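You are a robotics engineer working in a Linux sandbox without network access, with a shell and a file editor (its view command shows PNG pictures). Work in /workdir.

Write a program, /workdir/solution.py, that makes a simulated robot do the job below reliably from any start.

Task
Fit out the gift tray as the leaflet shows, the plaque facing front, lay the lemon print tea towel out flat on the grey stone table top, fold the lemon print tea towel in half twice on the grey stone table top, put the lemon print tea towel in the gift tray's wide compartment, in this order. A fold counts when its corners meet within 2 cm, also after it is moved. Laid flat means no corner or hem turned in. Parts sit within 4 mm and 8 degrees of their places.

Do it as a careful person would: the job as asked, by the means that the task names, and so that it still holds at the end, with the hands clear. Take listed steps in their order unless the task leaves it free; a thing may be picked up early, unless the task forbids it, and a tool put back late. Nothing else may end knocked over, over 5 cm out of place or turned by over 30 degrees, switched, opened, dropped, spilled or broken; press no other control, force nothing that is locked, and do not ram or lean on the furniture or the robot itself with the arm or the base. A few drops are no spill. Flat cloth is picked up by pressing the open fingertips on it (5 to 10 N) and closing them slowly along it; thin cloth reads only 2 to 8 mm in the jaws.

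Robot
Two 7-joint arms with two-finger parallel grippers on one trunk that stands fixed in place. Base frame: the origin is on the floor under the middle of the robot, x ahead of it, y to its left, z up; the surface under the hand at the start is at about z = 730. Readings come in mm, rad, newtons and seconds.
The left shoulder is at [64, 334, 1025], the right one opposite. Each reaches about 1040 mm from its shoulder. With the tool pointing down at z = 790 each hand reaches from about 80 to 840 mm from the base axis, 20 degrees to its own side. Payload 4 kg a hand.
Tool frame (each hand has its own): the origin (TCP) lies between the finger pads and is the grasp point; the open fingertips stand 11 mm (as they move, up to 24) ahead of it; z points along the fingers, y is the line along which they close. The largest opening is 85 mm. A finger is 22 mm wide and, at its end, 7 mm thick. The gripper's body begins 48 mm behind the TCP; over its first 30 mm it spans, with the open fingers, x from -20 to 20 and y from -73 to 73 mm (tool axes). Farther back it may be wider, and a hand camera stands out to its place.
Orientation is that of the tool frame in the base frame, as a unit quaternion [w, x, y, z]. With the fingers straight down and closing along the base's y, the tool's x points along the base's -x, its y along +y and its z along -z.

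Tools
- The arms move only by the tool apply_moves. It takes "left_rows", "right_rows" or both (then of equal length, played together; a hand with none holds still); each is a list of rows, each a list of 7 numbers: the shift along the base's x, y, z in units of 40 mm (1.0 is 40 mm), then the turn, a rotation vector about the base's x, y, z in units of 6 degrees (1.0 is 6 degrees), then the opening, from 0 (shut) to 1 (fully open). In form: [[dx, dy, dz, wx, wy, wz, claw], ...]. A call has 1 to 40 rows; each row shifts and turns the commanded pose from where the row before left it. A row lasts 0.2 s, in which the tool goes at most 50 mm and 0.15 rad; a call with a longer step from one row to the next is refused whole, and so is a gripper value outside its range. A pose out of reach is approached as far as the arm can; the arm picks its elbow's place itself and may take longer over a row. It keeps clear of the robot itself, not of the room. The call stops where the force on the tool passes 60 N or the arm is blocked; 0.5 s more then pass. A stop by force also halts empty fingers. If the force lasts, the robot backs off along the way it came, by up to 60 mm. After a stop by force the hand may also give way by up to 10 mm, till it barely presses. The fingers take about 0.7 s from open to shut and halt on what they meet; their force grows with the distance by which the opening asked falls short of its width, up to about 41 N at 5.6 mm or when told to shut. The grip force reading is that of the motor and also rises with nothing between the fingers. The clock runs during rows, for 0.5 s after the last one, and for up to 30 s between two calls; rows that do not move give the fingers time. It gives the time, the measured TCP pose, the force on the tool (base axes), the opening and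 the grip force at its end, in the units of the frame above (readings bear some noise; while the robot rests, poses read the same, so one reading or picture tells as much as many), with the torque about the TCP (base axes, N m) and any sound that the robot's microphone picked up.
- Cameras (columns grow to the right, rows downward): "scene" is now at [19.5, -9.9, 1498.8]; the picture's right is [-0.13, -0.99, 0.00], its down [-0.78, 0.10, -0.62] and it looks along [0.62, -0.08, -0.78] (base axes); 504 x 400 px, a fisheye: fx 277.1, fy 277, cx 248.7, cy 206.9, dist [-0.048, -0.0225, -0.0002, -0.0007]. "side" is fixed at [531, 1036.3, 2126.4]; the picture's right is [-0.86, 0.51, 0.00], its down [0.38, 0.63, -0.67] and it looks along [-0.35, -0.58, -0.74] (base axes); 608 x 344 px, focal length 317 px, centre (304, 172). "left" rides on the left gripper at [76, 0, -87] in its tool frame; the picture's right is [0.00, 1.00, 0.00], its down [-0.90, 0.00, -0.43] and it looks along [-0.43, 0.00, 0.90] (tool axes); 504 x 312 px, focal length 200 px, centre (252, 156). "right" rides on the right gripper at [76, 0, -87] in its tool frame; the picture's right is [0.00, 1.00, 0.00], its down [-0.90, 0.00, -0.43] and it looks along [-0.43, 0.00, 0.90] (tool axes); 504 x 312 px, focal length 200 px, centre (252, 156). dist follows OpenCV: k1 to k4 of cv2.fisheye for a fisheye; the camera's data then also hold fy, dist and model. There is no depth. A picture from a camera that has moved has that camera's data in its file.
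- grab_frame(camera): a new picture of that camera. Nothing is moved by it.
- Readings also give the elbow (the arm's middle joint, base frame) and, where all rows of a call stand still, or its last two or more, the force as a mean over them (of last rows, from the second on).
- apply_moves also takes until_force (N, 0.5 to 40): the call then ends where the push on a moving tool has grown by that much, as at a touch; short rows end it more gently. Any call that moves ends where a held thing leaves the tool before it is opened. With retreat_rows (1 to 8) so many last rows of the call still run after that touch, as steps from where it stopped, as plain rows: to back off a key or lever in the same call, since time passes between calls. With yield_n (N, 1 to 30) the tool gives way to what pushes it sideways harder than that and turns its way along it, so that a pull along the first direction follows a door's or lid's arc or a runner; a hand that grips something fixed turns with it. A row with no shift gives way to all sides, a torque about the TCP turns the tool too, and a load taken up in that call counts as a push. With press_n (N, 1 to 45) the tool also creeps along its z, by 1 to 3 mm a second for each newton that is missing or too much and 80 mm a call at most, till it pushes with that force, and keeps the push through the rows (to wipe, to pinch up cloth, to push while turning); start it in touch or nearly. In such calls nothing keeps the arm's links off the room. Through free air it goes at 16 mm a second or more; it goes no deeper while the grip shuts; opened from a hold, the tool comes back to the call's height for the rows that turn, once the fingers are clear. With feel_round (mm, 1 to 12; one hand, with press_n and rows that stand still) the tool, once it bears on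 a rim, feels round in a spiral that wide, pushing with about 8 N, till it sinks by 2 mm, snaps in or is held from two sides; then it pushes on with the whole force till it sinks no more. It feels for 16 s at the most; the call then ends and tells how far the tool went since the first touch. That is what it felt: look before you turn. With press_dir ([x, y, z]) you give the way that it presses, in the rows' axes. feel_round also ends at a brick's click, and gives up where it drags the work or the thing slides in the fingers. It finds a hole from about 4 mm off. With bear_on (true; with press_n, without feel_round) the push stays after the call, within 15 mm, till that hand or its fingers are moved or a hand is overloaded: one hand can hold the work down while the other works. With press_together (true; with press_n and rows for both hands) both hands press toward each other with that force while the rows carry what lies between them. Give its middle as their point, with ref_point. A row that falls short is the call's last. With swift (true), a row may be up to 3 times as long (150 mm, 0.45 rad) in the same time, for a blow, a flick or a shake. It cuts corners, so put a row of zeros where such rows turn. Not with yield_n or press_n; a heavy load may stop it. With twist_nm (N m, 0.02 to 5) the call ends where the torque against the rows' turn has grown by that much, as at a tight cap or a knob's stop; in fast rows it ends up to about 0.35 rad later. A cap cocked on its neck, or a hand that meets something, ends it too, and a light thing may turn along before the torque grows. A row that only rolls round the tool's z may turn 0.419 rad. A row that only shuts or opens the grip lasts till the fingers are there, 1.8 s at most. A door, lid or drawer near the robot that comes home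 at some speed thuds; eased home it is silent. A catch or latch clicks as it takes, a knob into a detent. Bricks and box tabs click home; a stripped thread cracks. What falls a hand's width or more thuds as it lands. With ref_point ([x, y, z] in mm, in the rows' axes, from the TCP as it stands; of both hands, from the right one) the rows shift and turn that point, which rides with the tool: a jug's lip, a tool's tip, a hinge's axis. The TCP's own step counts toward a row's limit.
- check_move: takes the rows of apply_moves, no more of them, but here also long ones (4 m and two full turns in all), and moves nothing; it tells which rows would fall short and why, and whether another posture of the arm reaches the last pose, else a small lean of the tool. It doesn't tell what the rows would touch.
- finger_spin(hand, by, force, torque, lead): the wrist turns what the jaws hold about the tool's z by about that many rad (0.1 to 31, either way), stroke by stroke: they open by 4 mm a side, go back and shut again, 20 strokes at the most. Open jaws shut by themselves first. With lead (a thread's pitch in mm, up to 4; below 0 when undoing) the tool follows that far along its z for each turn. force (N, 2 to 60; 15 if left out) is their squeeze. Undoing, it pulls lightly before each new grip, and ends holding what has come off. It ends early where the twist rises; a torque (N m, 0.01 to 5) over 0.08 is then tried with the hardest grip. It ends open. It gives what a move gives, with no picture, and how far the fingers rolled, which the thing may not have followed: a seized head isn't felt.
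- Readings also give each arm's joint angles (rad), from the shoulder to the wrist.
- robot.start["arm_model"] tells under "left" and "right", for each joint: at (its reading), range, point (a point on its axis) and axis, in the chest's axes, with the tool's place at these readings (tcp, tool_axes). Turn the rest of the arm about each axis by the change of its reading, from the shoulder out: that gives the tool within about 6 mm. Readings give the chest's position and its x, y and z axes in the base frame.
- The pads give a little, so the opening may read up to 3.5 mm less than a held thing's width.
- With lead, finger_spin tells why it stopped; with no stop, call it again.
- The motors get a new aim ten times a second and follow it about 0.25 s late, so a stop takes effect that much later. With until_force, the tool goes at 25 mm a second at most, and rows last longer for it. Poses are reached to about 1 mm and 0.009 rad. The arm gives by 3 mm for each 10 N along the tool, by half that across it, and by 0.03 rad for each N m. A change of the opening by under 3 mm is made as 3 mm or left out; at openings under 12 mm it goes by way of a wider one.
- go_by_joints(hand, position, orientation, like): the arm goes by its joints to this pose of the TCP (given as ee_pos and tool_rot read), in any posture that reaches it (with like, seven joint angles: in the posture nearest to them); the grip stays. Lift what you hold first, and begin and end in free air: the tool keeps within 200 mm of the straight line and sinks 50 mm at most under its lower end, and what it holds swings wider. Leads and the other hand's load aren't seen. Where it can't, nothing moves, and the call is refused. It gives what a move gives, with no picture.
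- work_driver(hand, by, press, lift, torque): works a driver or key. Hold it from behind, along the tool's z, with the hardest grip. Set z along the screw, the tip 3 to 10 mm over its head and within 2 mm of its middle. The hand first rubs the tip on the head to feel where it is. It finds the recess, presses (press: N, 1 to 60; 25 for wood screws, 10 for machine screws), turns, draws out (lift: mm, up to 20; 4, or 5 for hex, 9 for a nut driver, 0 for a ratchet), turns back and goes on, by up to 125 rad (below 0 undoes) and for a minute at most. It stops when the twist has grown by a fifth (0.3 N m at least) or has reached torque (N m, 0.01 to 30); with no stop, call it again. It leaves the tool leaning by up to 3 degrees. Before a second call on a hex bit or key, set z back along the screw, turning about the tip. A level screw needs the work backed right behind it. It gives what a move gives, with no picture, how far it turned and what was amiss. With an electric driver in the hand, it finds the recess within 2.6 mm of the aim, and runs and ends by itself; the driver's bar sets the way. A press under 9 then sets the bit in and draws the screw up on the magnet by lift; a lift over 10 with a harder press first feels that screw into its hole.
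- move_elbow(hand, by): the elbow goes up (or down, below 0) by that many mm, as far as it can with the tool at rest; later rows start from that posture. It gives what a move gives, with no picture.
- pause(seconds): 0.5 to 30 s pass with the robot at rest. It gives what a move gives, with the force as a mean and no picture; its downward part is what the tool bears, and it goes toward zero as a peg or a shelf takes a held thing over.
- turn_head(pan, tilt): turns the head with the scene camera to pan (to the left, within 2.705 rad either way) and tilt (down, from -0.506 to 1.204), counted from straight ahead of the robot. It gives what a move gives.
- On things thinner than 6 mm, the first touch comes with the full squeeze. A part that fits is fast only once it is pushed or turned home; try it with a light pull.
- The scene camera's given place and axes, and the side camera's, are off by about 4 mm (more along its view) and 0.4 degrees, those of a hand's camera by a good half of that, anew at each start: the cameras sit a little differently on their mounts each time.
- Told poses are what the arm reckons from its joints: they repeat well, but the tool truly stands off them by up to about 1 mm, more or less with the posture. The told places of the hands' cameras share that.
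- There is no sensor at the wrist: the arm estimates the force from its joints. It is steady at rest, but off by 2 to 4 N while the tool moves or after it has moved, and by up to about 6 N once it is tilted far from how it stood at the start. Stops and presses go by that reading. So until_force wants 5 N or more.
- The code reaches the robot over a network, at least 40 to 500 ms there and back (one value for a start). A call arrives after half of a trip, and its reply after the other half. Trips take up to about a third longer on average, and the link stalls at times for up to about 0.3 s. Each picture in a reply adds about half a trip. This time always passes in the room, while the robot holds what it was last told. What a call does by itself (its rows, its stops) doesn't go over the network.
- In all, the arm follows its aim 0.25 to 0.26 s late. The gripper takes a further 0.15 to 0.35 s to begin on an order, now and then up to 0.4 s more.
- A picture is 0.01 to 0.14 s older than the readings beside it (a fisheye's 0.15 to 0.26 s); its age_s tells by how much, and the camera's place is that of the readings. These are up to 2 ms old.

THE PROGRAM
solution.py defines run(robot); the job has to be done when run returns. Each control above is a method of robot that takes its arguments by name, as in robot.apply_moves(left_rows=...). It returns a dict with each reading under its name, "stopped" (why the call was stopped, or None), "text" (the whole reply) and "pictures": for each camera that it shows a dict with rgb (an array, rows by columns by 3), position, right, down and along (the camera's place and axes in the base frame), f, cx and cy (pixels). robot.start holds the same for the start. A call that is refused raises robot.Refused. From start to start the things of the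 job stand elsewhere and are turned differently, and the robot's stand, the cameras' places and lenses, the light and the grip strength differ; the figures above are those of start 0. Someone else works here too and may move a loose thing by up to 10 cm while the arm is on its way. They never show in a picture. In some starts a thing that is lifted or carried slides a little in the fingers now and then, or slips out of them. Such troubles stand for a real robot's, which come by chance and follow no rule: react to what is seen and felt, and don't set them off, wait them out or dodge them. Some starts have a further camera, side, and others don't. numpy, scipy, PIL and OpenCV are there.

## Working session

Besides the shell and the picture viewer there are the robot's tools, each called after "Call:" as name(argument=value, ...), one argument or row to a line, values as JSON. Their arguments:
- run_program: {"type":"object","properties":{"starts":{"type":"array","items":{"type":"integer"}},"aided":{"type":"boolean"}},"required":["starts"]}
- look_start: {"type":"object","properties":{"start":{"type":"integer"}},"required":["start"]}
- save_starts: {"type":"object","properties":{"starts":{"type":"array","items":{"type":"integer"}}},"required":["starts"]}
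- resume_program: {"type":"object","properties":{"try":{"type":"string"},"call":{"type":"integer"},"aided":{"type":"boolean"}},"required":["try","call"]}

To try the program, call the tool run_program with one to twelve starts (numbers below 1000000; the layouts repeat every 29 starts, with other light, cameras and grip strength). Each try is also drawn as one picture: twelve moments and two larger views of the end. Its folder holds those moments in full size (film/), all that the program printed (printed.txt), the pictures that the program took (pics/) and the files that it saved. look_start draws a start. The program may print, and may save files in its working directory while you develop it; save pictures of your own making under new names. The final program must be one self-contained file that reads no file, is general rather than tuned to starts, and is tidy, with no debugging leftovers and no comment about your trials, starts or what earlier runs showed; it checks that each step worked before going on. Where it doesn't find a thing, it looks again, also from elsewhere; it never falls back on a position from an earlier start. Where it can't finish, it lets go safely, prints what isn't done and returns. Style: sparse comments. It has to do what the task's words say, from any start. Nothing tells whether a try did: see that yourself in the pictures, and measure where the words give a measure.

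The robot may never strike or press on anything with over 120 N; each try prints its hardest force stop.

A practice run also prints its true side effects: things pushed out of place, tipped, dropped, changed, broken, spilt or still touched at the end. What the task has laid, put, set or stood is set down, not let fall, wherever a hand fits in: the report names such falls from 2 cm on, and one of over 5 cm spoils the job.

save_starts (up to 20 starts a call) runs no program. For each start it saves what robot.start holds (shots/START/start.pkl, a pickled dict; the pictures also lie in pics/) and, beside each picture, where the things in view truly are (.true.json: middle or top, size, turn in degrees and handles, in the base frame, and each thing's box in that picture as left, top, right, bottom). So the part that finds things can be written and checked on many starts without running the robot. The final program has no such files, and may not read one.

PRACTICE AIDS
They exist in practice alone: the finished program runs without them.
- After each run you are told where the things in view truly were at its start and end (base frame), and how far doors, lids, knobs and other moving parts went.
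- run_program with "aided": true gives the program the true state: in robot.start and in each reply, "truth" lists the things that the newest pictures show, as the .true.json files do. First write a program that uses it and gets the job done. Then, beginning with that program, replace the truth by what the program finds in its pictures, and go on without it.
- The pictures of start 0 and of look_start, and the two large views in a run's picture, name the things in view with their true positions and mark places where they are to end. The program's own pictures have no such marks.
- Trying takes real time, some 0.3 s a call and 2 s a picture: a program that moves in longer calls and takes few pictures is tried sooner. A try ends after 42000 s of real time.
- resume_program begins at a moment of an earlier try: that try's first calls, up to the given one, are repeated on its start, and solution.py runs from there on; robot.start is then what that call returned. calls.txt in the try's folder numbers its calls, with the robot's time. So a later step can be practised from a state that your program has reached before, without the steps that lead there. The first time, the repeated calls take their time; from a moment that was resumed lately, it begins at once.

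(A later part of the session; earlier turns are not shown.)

```bash
cd /workdir && wc -l src/*.py && cat src/v_fold.py && cat src/u_towel.py
```

```text
   159 src/a_rig.py
    35 src/b_cam.py
   159 src/c_arm.py
   145 src/d_motion.py
   139 src/e_see.py
    94 src/f_fit.py
   203 src/g_scene.py
   235 src/h_parts.py
   229 src/i_fitter.py
    86 src/s_slide.py
   167 src/t_cloth.py
   357 src/u_towel.py
    84 src/v_fold.py
  2092 total


class Folder(Spreader):
    """Folds the spread towel: lifted along its middle line, the halves hang evenly and are laid down together."""

    def moving(self, tips, yaws, swing, lay, path):
        """The ways of both hands from their pinches up, round by the swing, and along a path (ahead, height) in a frame."""
        line, middle = tips["left"] - tips["right"], (tips["left"] + tips["right"]) / 2
        top = lay.out([path[0][0], 0, path[0][1]])
        stops = [(at(middle, middle[2] + rise * (top[2] - middle[2])), 0) for rise in (0.05, 0.95, 1)]
        count = int(max(norm(top - stops[-1][0]) / 16, abs(swing) / 4, 3))
        stops += [(at(middle + t * (top - middle), top[2]), t * swing) for t in np.sin(np.linspace(0, np.pi / 2, count)) ** 2]
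        stops += [(lay.out([ahead, 0, height]), swing) for ahead, height in path[:1] * 8 + path]
        return {h: [(centre + SIDE[h] * turn(UP, turned) @ line / 2, yaws[h] + turned) for centre, turned in stops] for h in HANDS}

    def best_move(self, pairs, lays, opening):
        """The easiest of these pairs of tips and lays (frame, path), as the tips, the hands' yaws and their ways."""
        best = (np.inf,)
        for tips in (dict(zip(HANDS, pair)) for pair in pairs):
            ridge = heading(tips["left"] - tips["right"])
            for sides in ((180, 180), (0, 0), (0, 180), (180, 0)):
                yaws = dict(zip(HANDS, ridge + np.array(sides)))
                costs, poses = zip(*(self.pinch_cost(h, tips[h], yaws[h], opening) for h in HANDS))
                for rank, (lay, path) in enumerate(lays if self.apart(dict(zip(HANDS, poses))) > 20 else []):
                    swing = wrap(lay.yaw + 90 - ridge)
                    ways = self.moving(tips, yaws, swing if len(pairs) == 1 else wrap(2 * swing) / 2, lay, path)
                    twist = max(abs(wrap(yaw - self.arm[h].azimuth(p))) for h in HANDS for p, yaw in ways[h])
                    cost = sum(costs) + rank / 20 + (twist / 140) ** 8
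                    if cost < best[0]:
                        cost += self.way_cost({h: way[:1] + way[::-3] for h, way in ways.items()})
                        best = min(best, (cost, tips, yaws, ways), key=lambda option: option[0])
        if best[0] == np.inf:
            raise Trouble("the hands do not reach the towel together")
        return best[1:]

    def fold(self, cloth, ends, places, half, opening, inset):
        """Folds along the line between two points of the outline and lays the halves down at one of these places."""
        inward, hang, start = unit(ends[1] - ends[0]), half - opening / 2, -half / 2 - 80
        pair = [cloth.rim(end, way) + inset * way for end, way in zip(ends, (inward, -inward))]
        path = [(start, hang + 55)] + self.drape(start, hang - half / 2, hang)
        tips, yaws, ways = self.best_move([pair, pair[::-1]], [(place, path) for place in places], opening)
        if self.pinch({h: self.pinch_cost(h, tips[h], yaws[h], opening)[1] for h in HANDS[::-1]}, opening, force=8) < 1.5:
            self.let_go(HANDS, opening, dict.fromkeys(HANDS, 0))
            return False
        self.carry(ways, 24)
        self.let_go(HANDS, 26)
        return True

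    def fold_place(self):
        """Where the folded towel is to lie: in front of the robot as far as the table allows."""
        return self.table.inner([240, np.clip(self.table.into([480, 60, 0])[1], 100, 450), 0])

    def first_fold(self, cloth, opening=50.0):
        a, b, c, d = cloth.quad()
        ahead = self.table.into([480, 0, 0])[1]
        places = [self.table.inner([240, np.clip(ahead + shift, 60, 425 + yaw / 3), 0], yaw) for shift in (0, 50, -50) for yaw in (-90, 90)]
        return self.fold(cloth, ((a + d) / 2, (b + c) / 2), places, LONG / 2, opening, 17)

    def second_fold(self, cloth, opening=60.0):
        a, b, c, d = cloth.quad()
        return self.fold(cloth, ((a + b) / 2, (c + d) / 2), [self.fold_place()], SHORT / 2, opening, 22)

    def serving_place(self):
        """Where the tray stands next to the folded towel, its compartment turned as the towel lies."""
        v = self.table.into(self.fold_place().origin)[1] - 310
        return self.table.inner([240, v, 0], 0) if abs(wrap(self.tray.yaw - self.table.yaw)) < 60 else self.table.inner([215, v, 0], 188)

    def move_pack(self, cloth, places, path, opening=62.0, outside=6.0, roll=4.0, sliding=1):
        """Pinches the pack at both ends of its last fold and drapes it."""
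        a, b, c, d = cloth.quad()
        inward, along = unit(a + d - b - c), unit(c - b)
        rims = {"left": cloth.rim(c - 22 * along, inward), "right": cloth.rim(b + 22 * along, inward)}
        depth, hang = opening / 2 * (1 + sliding) - outside, SHORT / 2 - opening + outside
        _, yaws, ways = self.best_move([[rims[h] + depth * inward for h in HANDS]], [(place, path(hang)) for place in places], opening)
        Rs = {h: turn(left_of(-inward), roll) @ tool(yaws[h]) for h in HANDS[::-1]}
        slides = {h: -sliding * opening / 2 * np.sign(R[:, 1] @ inward) for h, R in Rs.items()}
        self.pinch({h: (rims[h] + (opening / 2 - outside) * inward - TIP * R[:, 2], R) for h, R in Rs.items()}, opening, slides)
        self.carry(ways, 24)
        self.let_go(HANDS, opening, slides)

    def put_in_tray(self, cloth, **how):
        places = [self.tray.inner([-46, 0, TRAY_FLOOR], yaw) for yaw in (0, 180)]
        path = lambda hang: [(-125, hang + 85), (-118, hang + 38), (-96, hang + 16)] + self.drape(-90, hang - SHORT / 4, hang)[1:]
        self.move_pack(cloth, places, path, **how)


PINCH = 53.0
SKEW = 26.0
DOWN = [0, 0, -1]
SIDE = {"left": 1, "right": -1}


def aside(tip, neighbour):
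    """The lean that takes a hand away from the other one where they work close together."""
    line = at(neighbour - tip, 0)
    return np.cross(unit(line), UP) * np.radians(np.clip((180 - norm(line)) / 4, 0, 20))


def farthest(way):
    return lambda cloth: cloth.nook(cloth.outline @ way)


class Hold:
    """A way to pinch the towel at a tip: the inner finger stays, the outer one draws the tip toward it."""

    def __init__(self, nook, way, cost, pose, yaw, point, opening):
        self.nook, self.cost, self.pose, self.yaw, self.opening = nook, cost, pose, yaw, opening
        closing = direction(yaw + 90)
        self.slide = opening / 2 * np.clip(2 * closing @ nook.inward, -1, 1)
        self.grasp = point + self.slide * closing
        self.inset = (self.grasp - nook.tip) @ way
        self.quarter = -90 if closing @ nook.inward > 0 else 90


class Clother(Slider):
    """Pinches, carries and lays down cloth."""

    bed = None

    def choose_bed(self):
        """The strip of table where the spread towel has room, also to be drawn along, and both hands reach it best."""
        a, b = np.meshgrid(np.arange(-260, 261, 10.0), np.linspace(-LONG / 2, LONG / 2, 13), indexing="ij")
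        best = (-np.inf,)
        for v in np.arange(-100, 321, 10.0):
            place = self.table.inner([240, v, 0])
            room = self.room(place.out(np.stack([a, b, 0 * a + 2], -1)), ("tray", "board", "leaflet")).min(1)
            last = a[np.argmax((room < 8) | (a[:, 0] > 235)), 0]
            far = place.out([last, LONG / 2, 0]) - self.arm["left"].shoulder
            score = min(room[a[:, 0] < 170].min(), 50) + last / 7 - abs(place.origin[1]) / 20 - max(norm(far[:2]) - 740, 0) / 3
            best = max(best, (score, place.inner([last / 2 - 115, 0, 0]), last / 2 + 115), key=lambda o: o[0])
        self.bed, self.run_out = best[1:]

    def wait(self, h):
        """Holds a hand up beside the bed, over the table."""
        spot = self.bed.out([60, SIDE[h] * 340, 300])
        self.travel(h, *self.holding(h, spot, self.arm[h].azimuth(spot)), self.floor() + 200, JAW)

    def cloth_seen(self, h, target, distance, yaws, whole=True):
        """Looks at the towel from above; from further places too if the whole is wanted and some is not clear."""
        sheet = Sheet(self.table, (-40, -340), (620, 640), 1.5)
        allowed = (self.room(sheet.points + 2 * UP) > 0) | (self.table.into(sheet.points)[..., 0] < 1)
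        pics, cloth = [], None
        for attempt in range(4):
            pics.append(unburnt(self.look(h, target, distance, yaws)))
            try:
                cloth = Cloth(sheet, *sheet.draw(pics, 3), allowed)
            except Trouble:
                target = self.bed.out([0, 220 * (-1) ** attempt, 0])
                continue
            rim = near(cloth.mask, 4) & (cloth.depth < 6)
            hidden = rim & (~cloth.seen | (sheet.glare(cloth.colour) > 1.17) & (attempt == 0))
            if hidden.sum() < 25 or not whole:
                break
            target = self.bed.into(sheet.points[blobs(hidden)[0]].mean(0))
            target = self.bed.out(np.clip(target, [-110, -220, 0], [210, 160, 0]))
        if cloth is None:
            raise Trouble("the towel is not found")
        return cloth

    def view_bed(self, target=None, distance=440.0):
        self.wait("left")
        return self.cloth_seen("right", self.bed.origin if target is None else target, distance, self.bed.yaw + np.array([0, -15, 15]))

    def holding(self, h, tip, yaw, lean=(0, 0, 0), level=False):
        """The pose with the fingertips at a point; level keeps both tips equally high."""
        R = joined(yaw, lean)
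        p, R = self.arm[h].eased(tip, R, TIP, R[:, 1] if level else None, 50 if level else 76)
        if not level and tip[2] < self.floor() + 12:
            even = self.holding(h, tip, yaw, R[:, 1] * (R[:, 1] @ lean), True)
            if self.arm[h].strain(*even) < 0.8 and even[1][2, 0] > -0.5:
                return even
        low = p[2] + TIP * R[2, 2] - 11 * abs(R[2, 0]) - 7 * abs(R[2, 1]) - self.floor()
        return p + max(0, -low) * UP, R

    def tip(self, h):
        p, R = self.aim[h]
        return p + TIP * R[:, 2]

    def yaw(self, h):
        return split(self.aim[h][1])[0]

    def pinch_cost(self, h, tip, yaw, opening=PINCH, lean=(0, 0, 0)):
        p, R = self.holding(h, at(tip, self.floor()), yaw, lean, True)
        if R[2, 0] < -0.5:
            return np.inf, (p, R)
        return self.cost(h, p, R, opening, room=15) + 3 * (1 + R[2, 2]), (p, R)

    def pinch(self, poses, opening=PINCH, slides=None, force=8.0, step=0.0):
        """Pinches the cloth under these poses; gives the least thickness between the jaws.
        With slides, one finger stays where it is; with a step, that one stands so much higher than the other."""
        tracks = {}
        for h, (p, R) in poses.items():
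            self.travel(h, p + 28 * UP, R, self.floor() + 130 * (norm(self.pos(h) - p) > 70), opening)
        for h, (p, R) in poses.items():
            self.touch(h, p - 14 * UP)
            tip, slide, rows = at(p, self.aim[h][0][2]) + TIP * R[:, 2], slides[h] if slides else 0, []
            for t in np.linspace(0, 1, int(opening / 4.5) + 1):
                S = R @ turn([1, 0, 0], np.sign(slide) * min(np.degrees(step / ((1 - t) * opening + 7)), 10))
                rows.append((tip - min(1.15 * t, 1) * slide * unit(at(R[:, 1], 0)) - TIP * S[:, 2], S, (1 - t) * opening / JAW))
            tracks[h] = rows[:1] * 2 + rows + rows[-1:] * 2
        self.play(tracks, press_n=force, press_dir=DOWN)
        return min(self.width(h) for h in poses)

    def let_go(self, hands, opening=PINCH, slides=None, rise=90.0):
        """Opens at the table and lifts clear; with slides, it strokes the pinched ridges out as it opens."""
        even = [h for h in hands if slides and abs(self.aim[h][1][2, 1]) < 0.05]
        if even:
            rows = {h: [(self.aim[h][0] + slid * slides[h] * self.aim[h][1][:, 1], self.aim[h][1], t * opening / JAW)
                        for t, slid in zip((0, 0, 0, 0.33, 0.67, 1, 1, 1), (0, 0, 0, 0, 0.2, 0.5, 0.8, 1))] for h in even}
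            self.play(rows, press_n=4, press_dir=DOWN)
        if len(even) < len(hands):
            self.grip([h for h in hands if h not in even], opening, rows=2)
        self.move({h: [(self.aim[h][0] + z * UP, None) for z in (15, rise)] for h in hands}, step=25)

    def posed(self, ways):
        if len(ways) == 1:
            return {h: [self.holding(h, *stop) for stop in way] for h, way in ways.items()}
        return {h: [self.holding(h, tip, yaw, aside(tip, far)) for (tip, yaw), (far, _) in zip(ways[h], ways[other(h)])]
                for h in HANDS}

    def carry(self, ways, step=30.0, **options):
        """Moves fingertips that hold cloth through lists of (point, yaw)."""
        stopped = self.move(self.posed(ways), step=step, **options)
        if min(self.width(h) for h in ways) < 0.4:
            raise Slipped("the towel slips out of the fingers")
        if stopped and not options:
            raise Trouble("the arms do not get through with the towel: " + stopped)
        return stopped

    def way_cost(self, ways):
        poses = self.posed(ways)
        cost = max(self.cost(h, p, R, 10, room=15) + 1 + R[2, 2] for h in ways for p, R in poses[h])
        if len(ways) > 1 and cost < np.inf:
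            gap = min(self.apart(dict(zip(ways, pair))) for pair in zip(*poses.values()))
            cost += np.inf if gap < 25 else max(0, 1 - gap / 60)
        return cost

    def swing(self, h, p, yaw, q, wanted):
        """The turn from one yaw at p toward another at q that the wrist can make."""
        here, there = self.arm[h].azimuth(p), self.arm[h].azimuth(q)
        return np.clip(wrap(wanted - there), -140, 140) - wrap(yaw - here) + there - here

    def drape(self, start, end, hang):
        """(ahead, height) for fingertips that draw what hangs under them over the table till it lies."""
        drag = end - start - hang
        if drag < 0:
            return [(start + 5, hang + 22), (start + 55, hang - 22), (end, 60 - drag)]
        return [(start + 5, hang + 22), (start + 0.8 * drag + 8, hang - 22), (end - 0.5 * hang, 0.48 * hang),
                (end - 40, 32), (end - 12, 14), (end, 5)]

    def put_down(self):
        """Sets down on the bed whatever cloth a hand still holds."""
        for h in HANDS:
            self.aim[h] = self.pose(h)
        holding = [h for h in HANDS if 0.4 < self.width(h) < 20]
        for h in HANDS:
            if h not in holding:
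                self.wait(h)
        if holding:
            span = min(norm(self.tip("left") - self.tip("right")), 300) if len(holding) > 1 else 160
            spots = {h: self.bed.out([-30, SIDE[h] * span / 2, 30]) for h in holding}
            self.move(self.posed({h: [(at(spot, z), self.arm[h].azimuth(spot)) for z in (max(self.tip(h)[2], spot[2] + 150), spot[2])]
                                  for h, spot in spots.items()}), step=30)
            self.let_go(holding)


class Spreader(Clother):
    """Spreads the towel."""

    def holds(self, h, cloth, nook, way, opening=PINCH, margin=4.0):
        """The ways for a hand to pinch at a tip, the best first; the jaws close between this hem's way and the diagonal."""
        inward, found = np.sign(np.cross(way, nook.inward)[2]), []
        for off in (0, -13, 13, -26, 26, 45, 64, -45, -64, 90):
            closing = heading(way) + inward * (SKEW + off)
            point = cloth.room_for(nook, direction(closing), opening, margin)
            for yaw in (closing + 90, closing - 90) if point is not None else ():
                cost, pose = self.pinch_cost(h, point, yaw, opening)
                hold = Hold(nook, way, cost + abs(off) / 30 + norm(point - nook.tip) / 40, pose, yaw, point, opening)
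                first = wrap(yaw - self.arm[h].azimuth(point))
                hold.cost += (first / 140) ** 4 + 1.5 * (hold.quarter * SIDE[h] < 0)
                found.append(hold)
        return sorted((hold for hold in found if hold.cost < np.inf), key=lambda hold: hold.cost)

    def take(self, h, hold):
        """Pinches; where the jaws hold too little it lets go again. Tells whether they hold."""
        if self.pinch({h: hold.pose}, hold.opening, {h: hold.slide}) >= 1.5:
            return True
        self.let_go([h], hold.opening)
        return False

    def take_seen(self, h, target, choose, distance=320.0, yaws=None):
        """Looks, chooses a tip and pinches it, while the other hand may hold the towel."""
        misses = 0
        for attempt in range(4):
            self.solids["arm"] = [spheres(*self.arm[other(h)].balls(*self.pose(other(h)), 10))]
            try:
                cloth = self.cloth_seen(h, target, distance, yaws, whole=False)
                nook = choose(cloth) if attempt == 0 else cloth.nook_near(nook)
                if nook is None:
                    return None
                hem = max((nook.onward, nook.back), key=lambda way: way @ (self.tip(other(h)) - nook.tip))
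                holds = self.holds(h, cloth, nook, hem, PINCH + 7 * misses, 4 + 3 * misses)
            finally:
                del self.solids["arm"]
            if cloth.sheet.sample(ndimage.binary_erosion(cloth.seen, iterations=8), nook.tip) > 0.5:
                if not holds:
                    break
                if self.take(h, holds[0]):
                    return holds[0]
                misses += 1
            target, distance, yaws = nook.tip + 30 * nook.inward, 320.0, None
        raise Trouble("no hold on a corner of the towel")

    def first_hold(self, cloth):
        """A corner if one shows, else a point of the outline far from the middle of the heap."""
        far = np.linalg.norm(cloth.outline - cloth.middle, axis=1)
        nooks = cloth.tips + [cloth.nook_at(k) for k in np.flatnonzero(abs(cloth.bend) < 25)[::12]]
        worths = [far[nook.index] / 60 + 2 * cloth.hemmed[nook.index] + 4 * nook.true for nook in nooks]
        found = [(hold.cost - worths[k], hold) for k in np.argsort(worths)[::-1][:6] for way in (nooks[k].onward, nooks[k].back)
                 for hold in self.holds("right", cloth, nooks[k], way)[:1]]
        if not found:
            raise Trouble("no hold on the towel")
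        return min(found, key=lambda o: o[0])[1]

    def trail(self, hold, height):
        """Hangs the towel from the right hand and draws it to the right; gives the way to its lowest point."""
        a, b = self.bed.out([-60, 195, 0]), self.bed.out([50, -205, 0])
        p, yaw = self.tip("right"), hold.yaw
        swing = self.swing("right", p, yaw, b, heading(a - b) + hold.quarter)
        way = [(p, 260, 0), *[(a, 570, 0.5)] * 5, (a, 520, 0.5), (a + 0.3 * (b - a), 450, 0.6), (b, height, 1)]
        self.carry({"right": [(at(q, self.floor() + z), yaw + t * swing) for q, z, t in way]}, 36)
        return unit(a - b)

    def abreast(self, sense, span, path, holds):
        """The ways of both hands along a path over the bed, away from the robot (sense 1) or toward it."""
        ways = {}
        for h, hold in holds.items():
            points = [self.bed.out([sense * ahead, SIDE[h] * span / 2, height]) for ahead, height in path]
            wanted = self.bed.yaw - SIDE[h] * (90 + sense * SKEW) + hold.quarter
            middle = self.arm[h].azimuth(self.bed.out([0, SIDE[h] * span / 2, 0]))
            turned = [middle + wrap(wanted - middle) - self.arm[h].azimuth(p) for p in points]
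            ways[h] = [(p, self.arm[h].azimuth(p) + np.clip(t, -135, 135)) for p, t in zip(points, turned)]
        return ways

    def rising(self, starts, tops):
        """The ways from the pinches up to the hang; the hands never come farther apart than at either end."""
        ways = {}
        for h in HANDS:
            (p, yaw), (q, wanted) = starts[h], tops[h][0]
            swing = self.swing(h, p, yaw, q, wanted)
            ways[h] = [(at(p + t * (q - p), p[2] + rise * (q[2] - p[2])), yaw + t * swing)
                       for t, rise in ((0, 0.15), (0.3, 0.5), (0.65, 0.75), (0.92, 0.87), (0.98, 0.94), (1, 1))]
        return ways

    def lay(self, holds, length, hang, sense, end):
        """Lifts the towel by both holds, draws it taut between them and lays it down."""
        whole = length - sum(hold.inset for hold in holds.values())
        span, top = min(norm(at(self.tip("left") - self.tip("right"), 0)), whole), [(10 - self.run_out, hang + 50)]
        self.carry(self.rising({h: (self.tip(h), self.yaw(h)) for h in HANDS}, self.abreast(sense, span, top, holds)))
        if self.carry(self.abreast(sense, whole + 4, top * 3, holds), 10, until_force=7):
            span = norm(self.tip("left") - self.tip("right")) - 5
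        else:
            span = whole + 2
        self.carry(self.abreast(sense, span, self.drape(top[0][0], end, hang), holds))

    def open_up(self, cloth):
        """From a heap. The lowest point of the hanging towel is a corner, and hung from that, the opposite one is.
        Laid down by those two, the towel shows the others."""
        hold = self.first_hold(cloth)
        if not self.take("right", hold):
            return
        if not hold.nook.true:
            way = self.trail(hold, 170)
            self.carry({"right": [(at(self.tip("right"), self.floor() + 45), self.yaw("right"))]})
            self.let_go(["right"], 60)
            hold = self.take_seen("right", self.bed.out([-10, 30, 0]), farthest(way))
        way = self.trail(hold, 220)
        holds = {"left": self.take_seen("left", self.bed.out([-35, 90, 0]), farthest(way)), "right": hold}
        for hold in holds.values():
            hold.inset = (hold.grasp - hold.nook.tip) @ hold.nook.inward
        self.lay(holds, np.hypot(LONG, SHORT), 255, -1, self.run_out - 50)
        self.let_go(["right"], 60)
        holds["left"].inset *= 0.8
        holds["right"] = self.take_seen("right", self.bed.origin, self.next_corner, 440, self.bed.yaw + np.array([0, 15, 30, 60]))
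        if holds["right"]:
            self.shake_out(holds, 1)
        else:
            self.let_go(["left"], PINCH, {"left": holds["left"].slide})

    def next_corner(self, cloth):
        """The corner from which a long hem runs to the left hand with nothing lying over it, if there is one."""
        for corner in cloth.corners:
            end, held = cloth.hem(corner, 1)[-1], self.tip("left")
            if norm(corner.tip - held) > SHORT - 15 and norm(end - held) < 175 and unit(end - corner.tip) @ unit(held - end) > 0.6:
                return corner
        return None

    def shake_out(self, holds, sense):
        self.lay(holds, LONG, SHORT - 25, sense, max(self.run_out - 70 - 12 * sense, SHORT / 2 - 35))
        self.let_go(HANDS, PINCH, {h: hold.slide for h, hold in holds.items()})

    def plans(self, cloth):
        """The ways to hang the towel from a long hem and lay it down anew, the best first."""
        found = []
        for side in cloth.sides():
            line = unit(side.last.tip - side.first.tip) @ self.bed.R[:, 1]
            if abs(line) < 0.6 or side.length < SHORT + 40:
                continue
            sense = int(np.sign(line))
            ends = [(side.last, side.last.back), (side.first, side.first.onward)][::sense]
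            options = [self.holds(h, cloth, *end) for h, end in zip(HANDS, ends)]
            if all(options):
                holds = {h: option[0] for h, option in zip(HANDS, options)}
                cost = sum(hold.cost for hold in holds.values()) / 4 - 6 * side.corners - min(side.length, LONG) / 30
                cost += sum(max(cloth.blunt(nook), 3) for nook, _ in ends if nook.true) / 3
                if self.apart({h: holds[h].pose for h in HANDS}) > 30:
                    found.append((cost, holds, sense))
        return sorted(found, key=lambda plan: plan[0])

    def lay_anew(self, holds, sense):
        if not self.take("right", holds["right"]):
            return
        if not self.take("left", holds["left"]):
            nook = holds["left"].nook
            holds["left"] = self.take_seen("left", nook.tip + 50 * nook.inward, lambda cloth: cloth.nook_near(nook))
        self.shake_out(holds, sense)

    def spread(self, tries=12):
        for attempt in range(tries):
            cloth = self.view_bed()
            if cloth.lies_flat():
                return cloth
            try:
                plans = self.plans(cloth)
                if plans:
                    self.lay_anew(*plans[0][1:])
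                else:
                    self.open_up(cloth)
            except Trouble:
                self.put_down()
        raise Trouble("the towel does not come to lie flat")
```

```bash
cd /workdir && cat src/t_cloth.py && cat x5.py && cat exp_towel.py && cat build.py
```

```text
LONG, SHORT = 450.0, 320.0
HEM = 13.0
STITCH, STRIDE = 3.0, 9.0


def left_of(d):
    return np.cross(UP, d)


def unburnt(pic):
    """The picture with what is too bright for the camera counted as very bright."""
    colour = pic["colour"].copy()
    burnt = pic["rgb"][..., :2].min(-1) >= 249
    colour[burnt] *= np.maximum(1.35 / colour[burnt, :1], 1)
    return dict(pic, colour=colour)


def cloth_mask(colour, usable, step):
    """The towel and its stripe. Where glare takes the cream away, cloth is what is lighter than the table nearby."""
    light, yellow, red = tints(colour, 0.7)
    cream = opened((yellow > 0.13) & (red < 0.045) & (light > 0.3) & usable, 1)
    lemon = opened((yellow > 0.45) & (red < 0.03 + 0.08 * yellow) & usable, 1)
    bare = (usable & ~near(cream | (yellow < -0.16), 35 / step) & (light > 0.6)).astype(np.float32)
    ground = cv2.GaussianBlur(colour[..., 0] * bare, (0, 0), 25 / step) + 1e-4
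    ground /= cv2.GaussianBlur(bare, (0, 0), 25 / step) + 1e-4
    bright = (colour[..., 0] > 1.13 * np.maximum(ground, 1)) & usable
    around = cv2.morphologyEx(colour[..., 0], cv2.MORPH_CLOSE, disc(9 / step))
    stripe = (yellow < 0.03) & (colour[..., 0] < 0.72 * around) & closed(cream | bright, 9 / step)
    stripe |= (yellow < -0.2) & usable & near(cream | bright, 7 / step)
    glare = bright & (near(stripe, 11 / step) | near(lemon, 24 / step))
    parts = [b for b in blobs(closed(cream | stripe | lemon | glare, 2)) if (b & lemon).sum() > 300 / step ** 2]
    if not parts:
        raise Trouble("the towel is not in view")
    mask = opened(ndimage.binary_fill_holes(parts[0]), 2)
    return mask, stripe & mask


def outline_of(sheet, mask):
    """Evenly spaced points round a mask, with the mask to their left."""
    rim = max(cv2.findContours(mask.astype(np.uint8), cv2.RETR_EXTERNAL, cv2.CHAIN_APPROX_NONE)[0], key=len)
    line = sheet.point(ndimage.gaussian_filter1d(rim[:, 0, ::-1].astype(float), 1.5, axis=0, mode="wrap"))
    if np.cross(line, np.roll(line, -1, 0))[:, 2].sum() < 0:
        line = line[::-1]
    line = np.vstack([line, line[:1]])
    arc = np.r_[0, np.cumsum(np.linalg.norm(np.diff(line, axis=0), axis=1))]
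    return np.stack([np.interp(np.arange(0, arc[-1], STITCH), arc, line[:, i]) for i in range(3)], 1)


class Nook:
    """A point of the outline with the ways onward and back from it; true for a corner of the towel itself."""

    def __init__(self, index, tip, onward, back, true):
        self.index, self.tip, self.onward, self.back, self.true = index, tip, onward, back, true
        self.inward = unit(onward + back + 0.2 * left_of(onward - back))


class Side:
    """A stretch of hem that nothing covers, with the cloth to its left."""

    def __init__(self, first, last, length):
        self.first, self.last, self.length = first, last, length
        self.corners = first.true + last.true


class Cloth:
    """The towel as it shows from above: its outline, where that is a hem with its blue stripe, and its corners."""

    def __init__(self, sheet, colour, seen, allowed):
        self.sheet, self.colour, self.seen = sheet, colour, seen
        self.mask, self.stripe = cloth_mask(colour, seen & allowed, sheet.step)
        self.area = self.mask.sum() * sheet.step ** 2
        self.middle = sheet.points[self.mask].mean(0)
        self.depth = cv2.distanceTransform(self.mask.astype(np.uint8), cv2.DIST_L2, 5) * sheet.step
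        self.outline = outline_of(sheet, self.mask)
        way = unit(self.shifted(4) - self.shifted(-4))
        inside = self.outline + np.arange(5, 22, 1.5)[:, None, None] * left_of(way)
        striped = sheet.sample(self.stripe, inside).max(0) > 0.4
        self.hemmed = ndimage.uniform_filter1d(striped.astype(float), 11, mode="wrap") > 0.55
        a, b = unit(self.outline - self.shifted(-13)), unit(self.shifted(13) - self.outline)
        self.bend = np.degrees(np.arctan2(np.cross(a, b)[:, 2], (a * b).sum(1)))
        peaks = (self.bend > 52) & (self.bend == ndimage.maximum_filter1d(self.bend, 41, mode="wrap"))
        self.tips = [self.nook_at(k, True) for k in np.flatnonzero(peaks)]
        self.corners = [nook for nook in self.tips if nook.true]

    def shifted(self, count):
        return np.roll(self.outline, -count, 0)

    def nook_at(self, k, peak=False):
        n, runs = len(self.outline), (np.arange(3, 24), -np.arange(3, 24))
        ways = [unit(self.outline[(k + run[15:]) % n].mean(0) - self.outline[(k + run[:5]) % n].mean(0)) for run in runs]
        true = peak and min(self.hemmed[(k + run) % n].mean() for run in runs) > 0.7
        return Nook(k, self.outline[k], *ways, bool(true))

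    def nook(self, score):
        """The tip at the point of the outline that scores highest."""
        k = int(np.argmax(score))
        tip = min(self.tips, key=lambda nook: norm(nook.tip - self.outline[k]), default=None)
        return tip if tip and norm(tip.tip - self.outline[k]) < 25 else self.nook_at(k)

    def nook_near(self, nook):
        """The tip that one seen earlier has become, or that lies beyond it."""
        return self.nook(-self.outline @ nook.inward - np.linalg.norm(self.outline - nook.tip, axis=1) / 2)

    def hem(self, corner, sense):
        """Points of the stripe that runs onward (sense 1) or back from a corner, as far as it shows."""
        way = corner.onward if sense > 0 else corner.back
        points, ways, found, offsets = [corner.tip + 20 * way + sense * HEM * left_of(way)], [way], 0, np.arange(-7, 7.5)
        while len(points) < min(found + 6, LONG / STRIDE) and way @ ways[-8:][0] > 0.75:
            spots = points[-1] + STRIDE * way + offsets[:, None] * left_of(way)
            weights = np.prod([self.sheet.sample(self.stripe, spots + ahead * way) for ahead in (-4, 0, 4)], axis=0)
            if weights.sum() > 0.4:
                found = len(points)
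            points.append(np.average(spots, 0, weights + 0.003))
            ways.append(unit(25 * way + points[-1] - points[-2]) if len(points) > 2 else way)
            way = ways[-1]
        return np.array(points[:found + 1])

    def sides(self):
        """The hems that run from a corner to the next one, or to where they leave the outline."""
        for corner, sense in product(self.corners, (1, -1)):
            points = self.hem(corner, sense)
            if len(points) * STRIDE > 200:
                way = unit(points[-1] - points[-5])
                end = self.nook(-np.linalg.norm(self.outline - points[-1] - HEM * (way - sense * left_of(way)), axis=1))
                if norm(end.tip - points[-1]) < 55:
                    yield Side(*(corner, end)[::sense], len(points) * STRIDE + 11 + (end.tip - points[-1]) @ way)

    def room_for(self, nook, closing, opening, margin=2.0):
        """The point nearest to a tip at which both open fingertips stand on the cloth, or None."""
        grid = np.stack(np.meshgrid(np.arange(-90, 91, 2.0), np.arange(-90, 91, 2.0), [0.0]), -1).reshape(-1, 3)
        feet = np.array([s * (opening / 2 + 6) * closing + t * 9 * left_of(closing) for s in (-1, 1) for t in (-1, 1)])
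        depth = self.sheet.sample(self.depth, nook.tip + grid[:, None] + feet).min(1)
        far = np.where(depth > margin, np.linalg.norm(grid, axis=1), np.inf)
        return nook.tip + grid[far.argmin()] if far.min() < np.inf else None

    def box(self):
        """The least rectangle round the outline: its frame, with y the axis nearer to the base's y, and its size."""
        middle, size, angle = cv2.minAreaRect(self.outline[:, :2].astype(np.float32))
        quarters = int(round(angle / 90))
        return Place(at(middle, self.middle[2]), angle - 90 * quarters), np.roll(size, quarters)

    def quad(self):
        """The four outermost points: near right, far right, far left, near left."""
        flat = self.box()[0].into(self.outline)
        return self.outline[np.argmax(flat[:, :2] @ np.array([[-1, 1, 1, -1], [-1, -1, 1, 1]]), 0)]

    def rim(self, point, inward):
        """Where the line through a point close to the outline crosses it."""
        line = self.outline - point
        close = (abs(line @ left_of(inward)) < 9) & (abs(line @ inward) < 60)
        return point + inward * (np.median(line[close] @ inward) if close.any() else 0)

    def blunt(self, corner):
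        """How far a corner stays behind the point where its two hems would meet."""
        n = len(self.outline)
        a, b = (self.outline[(corner.index + run) % n].mean(0) for run in (np.arange(8, 24), -np.arange(8, 24)))
        normals = np.array([left_of(corner.onward), left_of(corner.back)])[:, :2]
        meet = np.linalg.lstsq(normals, [normals[0] @ a[:2], normals[1] @ b[:2]], rcond=None)[0]
        return float((corner.tip[:2] - meet) @ corner.inward[:2])

    def lies_flat(self):
        if len(self.corners) != 4 or self.hemmed.mean() < 0.98 or self.area < 0.92 * LONG * SHORT:
            return False
        sides = sorted(norm(a.tip - b.tip) for a, b in zip(self.corners, self.corners[1:] + self.corners[:1]))
        return min(np.divide(sides, [SHORT, SHORT, LONG, LONG])) > 0.9 and max(map(self.blunt, self.corners)) < 10
class X(Dev):
    snap=False
    def carry(s,ways,*a,**k):
        if not s.snap: return super().carry(ways,*a,**k)
        w=next(iter(ways.values())); n=max(i for i in range(1,len(w)) if norm(w[i][0]-w[i-1][0])<.01)
        s.gaze(np.mean([x[n][0] for x in ways.values()],0)-100*UP)
        super().carry({h:x[:n-2] for h,x in ways.items()},*a,**k); s.frame('scene'); say(s,'HANG')
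        r=super().carry({h:x[n:] for h,x in ways.items()},*a,**k); s.frame('scene'); s.frame('right'); say(s,'LAID'); return r
@guarded
def run(robot):
    g=X(robot)
    try: g.fit_out()
    except Trouble as e: P('TRAY FAILED',e); g.clear_hands()
    P('DONE t',g.now['time'],'real %.0f'%(time.time()-T0)); P('TOWEL'); home=g.board
    g.shift_board(g.table.inner([625,g.table.into(home.origin)[1],0],-90)); g.choose_bed(); t0=g.now['time']
    while True:
        cloth=g.view_bed()
        if cloth.lies_flat() or g.now['time']-t0>270 or time.time()-T0>2700: break
        try:
            plans=g.plans(cloth)
            if plans: g.lay_anew(*plans[0][1:])
            else: P('  open'); g.open_up(cloth)
        except Trouble: g.put_down()
    P('SPREAD',cloth.lies_flat(),round(g.now['time']-t0))
    if cloth.area<0.85*LONG*SHORT: return
    g.snap=True
    for k in range(2):
        if g.first_fold(cloth): break
        cloth=g.view_bed()
    cloth=g.view_bed(g.fold_place().origin,380); P('FOLD1',cloth.box()[1].round(),gaps(g))
    for k in range(2):
        if g.second_fold(cloth): break
        cloth=g.view_bed(g.fold_place().origin,380)
    cloth=g.view_bed(g.fold_place().origin,300); P('FOLD2',cloth.box()[1].round(),gaps(g))
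    tray=g.tray; g.shift_tray(g.serving_place()); cloth=g.view_bed(g.fold_place().origin,300)
    how=[{},dict(opening=44.,roll=5.),dict(opening=56.,outside=-12.,roll=0.,sliding=0)][int(abs(robot.start['left_ee_pos'][0])*10)%3]; P(how)
    g.put_in_tray(cloth,**how); g.wait('left')
    g.look('right',g.tray.out([-46,0,0]),300); say(g,'END'); P('TRAY',gaps(g))
    g.shift_tray(tray); g.shift_board(home); say(g,'HOME')
def tw(g): return thing(g,'towel')
def cor(g): return np.array(tw(g)['own_corners'])
T0=time.time()
def say(g,m):
    P('%s c=%d t=%.0f r=%.0f'%(m,len(LOG),g.now['time'],time.time()-T0),(g.table.into(cor(g))).round().astype(int).tolist(),tw(g)['lies_open'],g.width('left'),g.width('right'))
def show_cloth(c,extra=()):
    im=np.clip(c.colour*150,0,255).astype(np.uint8)[...,::-1].copy(); im[~c.seen]//=3
    ix=lambda p:tuple(int(v) for v in np.round(c.sheet.index(p)[::-1]))
    for p,h in zip(c.outline,c.hemmed):
        if not h: cv2.circle(im,ix(p),1,(255,0,255),-1)
    for n in c.tips: cv2.circle(im,ix(n.tip),7,(0,0,255) if n.true else (255,255,255),2)
    for p in extra: cv2.drawMarker(im,ix(np.array(p)),(0,0,0),cv2.MARKER_TILTED_CROSS,9,1)
    return im
def calls():
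    return len(LOG)
class Dev(TrayDev,Folder):
    n=0; im=None
    def frame(s,c):
        r=super().frame(c); f=lambda p:(p.origin.tolist(),p.yaw)
        if s.bed: LOG[-1][2]['state']=dict(table=f(s.table),tray=f(s.tray),board=f(s.board),leaflet=f(s.leaflet),bed=f(s.bed),run_out=float(s.run_out),mount=s.mount.tolist(),grey={k:v.tolist() for k,v in s.grey.items()})
        return r
    def save(s):
        k=int(np.clip(s.last.sheet.index(s.last.middle)[1]-204,0,s.im.shape[1]-407)); cv2.imwrite('cloth_%02d.png'%s.n,s.im[:400,k:k+407][::-1,::-1])
    def cloth_seen(s,*a,**k):
        c=super().cloth_seen(*a,**k); s.n+=1; s.last=c; s.im=show_cloth(c,cor(s)); s.save()
        q=c.corners; say(s,'S%d%s a=%.2f n=%d'%(s.n,a[0][0],c.area/LONG/SHORT,len(q))+(' %s %s hem=%.2f'%([round(norm(a.tip-b.tip)) for a,b in zip(q,q[1:]+q[:1])],[round(c.blunt(k)) for k in q],c.hemmed.mean()) if len(q)==4 else ''))
        return c
    def pinch(s,poses,*a,**k):
        for h,pose in poses.items() if s.im is not None else ():
            tip=pose[0]+TIP*pose[1][:,2]; ix=lambda p:tuple(int(v) for v in np.round(s.last.sheet.index(p)[::-1]))
            o=(a[0] if a else PINCH)/2+3
            for e in (o,-o): cv2.line(s.im,ix(tip+e*pose[1][:,1]-11*unit(at(pose[1][:,0],0))),ix(tip+e*pose[1][:,1]+11*unit(at(pose[1][:,0],0))),(255,0,0) if h=='left' else (0,0,0),3)
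            s.save()
        w=super().pinch(poses,*a,**k); P('   pinch',*['%s %s/%.0f'%(h,s.width(h),s.now[h+'_grasp_force']) for h in poses]); return w
    def slide(s,name,a,b,*k):
        n=len(LOG); tr=lambda:plc(thing(s,'wooden gift' if name=='tray' else 'cup board')); e0=err(a,tr()); r=super().slide(name,a,b,*k)
        P('   slid',name,'seen',e0,round(norm(a.origin-b.origin)),round(wrap(b.yaw-a.yaw)),'F',max(round(norm(e[2].get(h+'_contact_force',0))) for e in LOG[n:] for h in HANDS),'MISS'*(r is a)); return r
    def carry(s,ways,*a,**k):
        r=None
        try: r=super().carry(ways,*a,**k); return r
        except Trouble as e: P('   carry failed',e); raise
        finally: P('   carried',[s.width(h) for h in ways],'span %.0f'%norm(s.tip('left')-s.tip('right')) if len(ways)>1 else '','taut' if r else '')
    def shake_out(s,holds,sense):
        P('   shake',{1:'away',-1:'toward'}[sense],[int(holds[h].nook.true) for h in HANDS]); super().shake_out(holds,sense)
    def put_down(s):
        import traceback; P('   put_down',traceback.format_exc().split('\n')[-2][11:]); super().put_down()
def gaps(g):
    c=cor(g); return sorted(round(norm(c[i]-c[j])) for i in range(4) for j in range(i))
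class Again:
    def __init__(s,robot):
        s.r=robot; s.start=dict(robot.start); s.start.update(robot.pause(seconds=0.5)); now=dict(s.start); s.start.update(STATE['start']); s.now=now
        s.start['pictures']={'scene':{'position':np.array([20,0,1499.])}}; s.start['truth']=robot.start.get('truth')
    def __getattr__(s,k): return getattr(s.r,k)
def resumed(robot,cls=Dev):
    r=Again(robot); g=cls(r); g.now.update(r.now); S=STATE
    g.set_table(Place(*S['table'])); g.set_tray(Place(*S['tray'])); g.set_board(Place(*S['board'])); g.leaflet=Place(*S['leaflet'])
    g.solids["leaflet"]=[easel(g.leaflet,(-215,-104,-50),(215,96,270),26)]; g.mount=np.array(S['mount'],float); g.grey={k:np.array(v) for k,v in S['grey'].items()}
    if 'bed' in S:
        g.bed,g.run_out=Place(*S['bed']),S['run_out']
        for p in PARTS: g.note(p,g.seat(p))
    else: g.choose_bed()
    return g
"""build.py EXP [RUN CALL]: solution.py from src + dev wrappers; embeds the state of RUN at CALL for a resume"""
import sys,glob,pickle,base64
txt=''.join(open(f).read() for f in sorted(glob.glob('src/[a-y]_*.py')))
state=None
if len(sys.argv)>2:
    from t8 import *
    run,call=sys.argv[2],int(sys.argv[3]); s=int(run.split('start')[1].split('_')[0]); Lg=pickle.load(open(f'runs/{run}/log.pkl','rb'))[:call]
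    state=next((e[2]['state'] for e in Lg[::-1] if 'state' in e[2]),None)
    if state is None:
        g=world(s%29); f=lambda p:(p.origin.tolist(),p.yaw); _,F=replay(run,Seer); o=[o for o in F if o[0]=='right'][-4]; prep(g,o)
        state=dict(table=f(g.table),tray=f(g.tray),board=f(g.board),leaflet=f(plc(LF[s%29])),mount=[0]*6,grey={'right':g.grey['right'].tolist()})
    st=start(s%29); state['start']={k:st[k] for k in ('arm_model','chest position','left_joint angles','right_joint angles')}; state['s']=s
txt+='\nSTATE=%r\n'%(state,)
open('solution.py','w').write(txt+''.join(open(f).read() for f in ('exp_head.py','exp_tray.py','exp_towel.py',sys.argv[1])))
```

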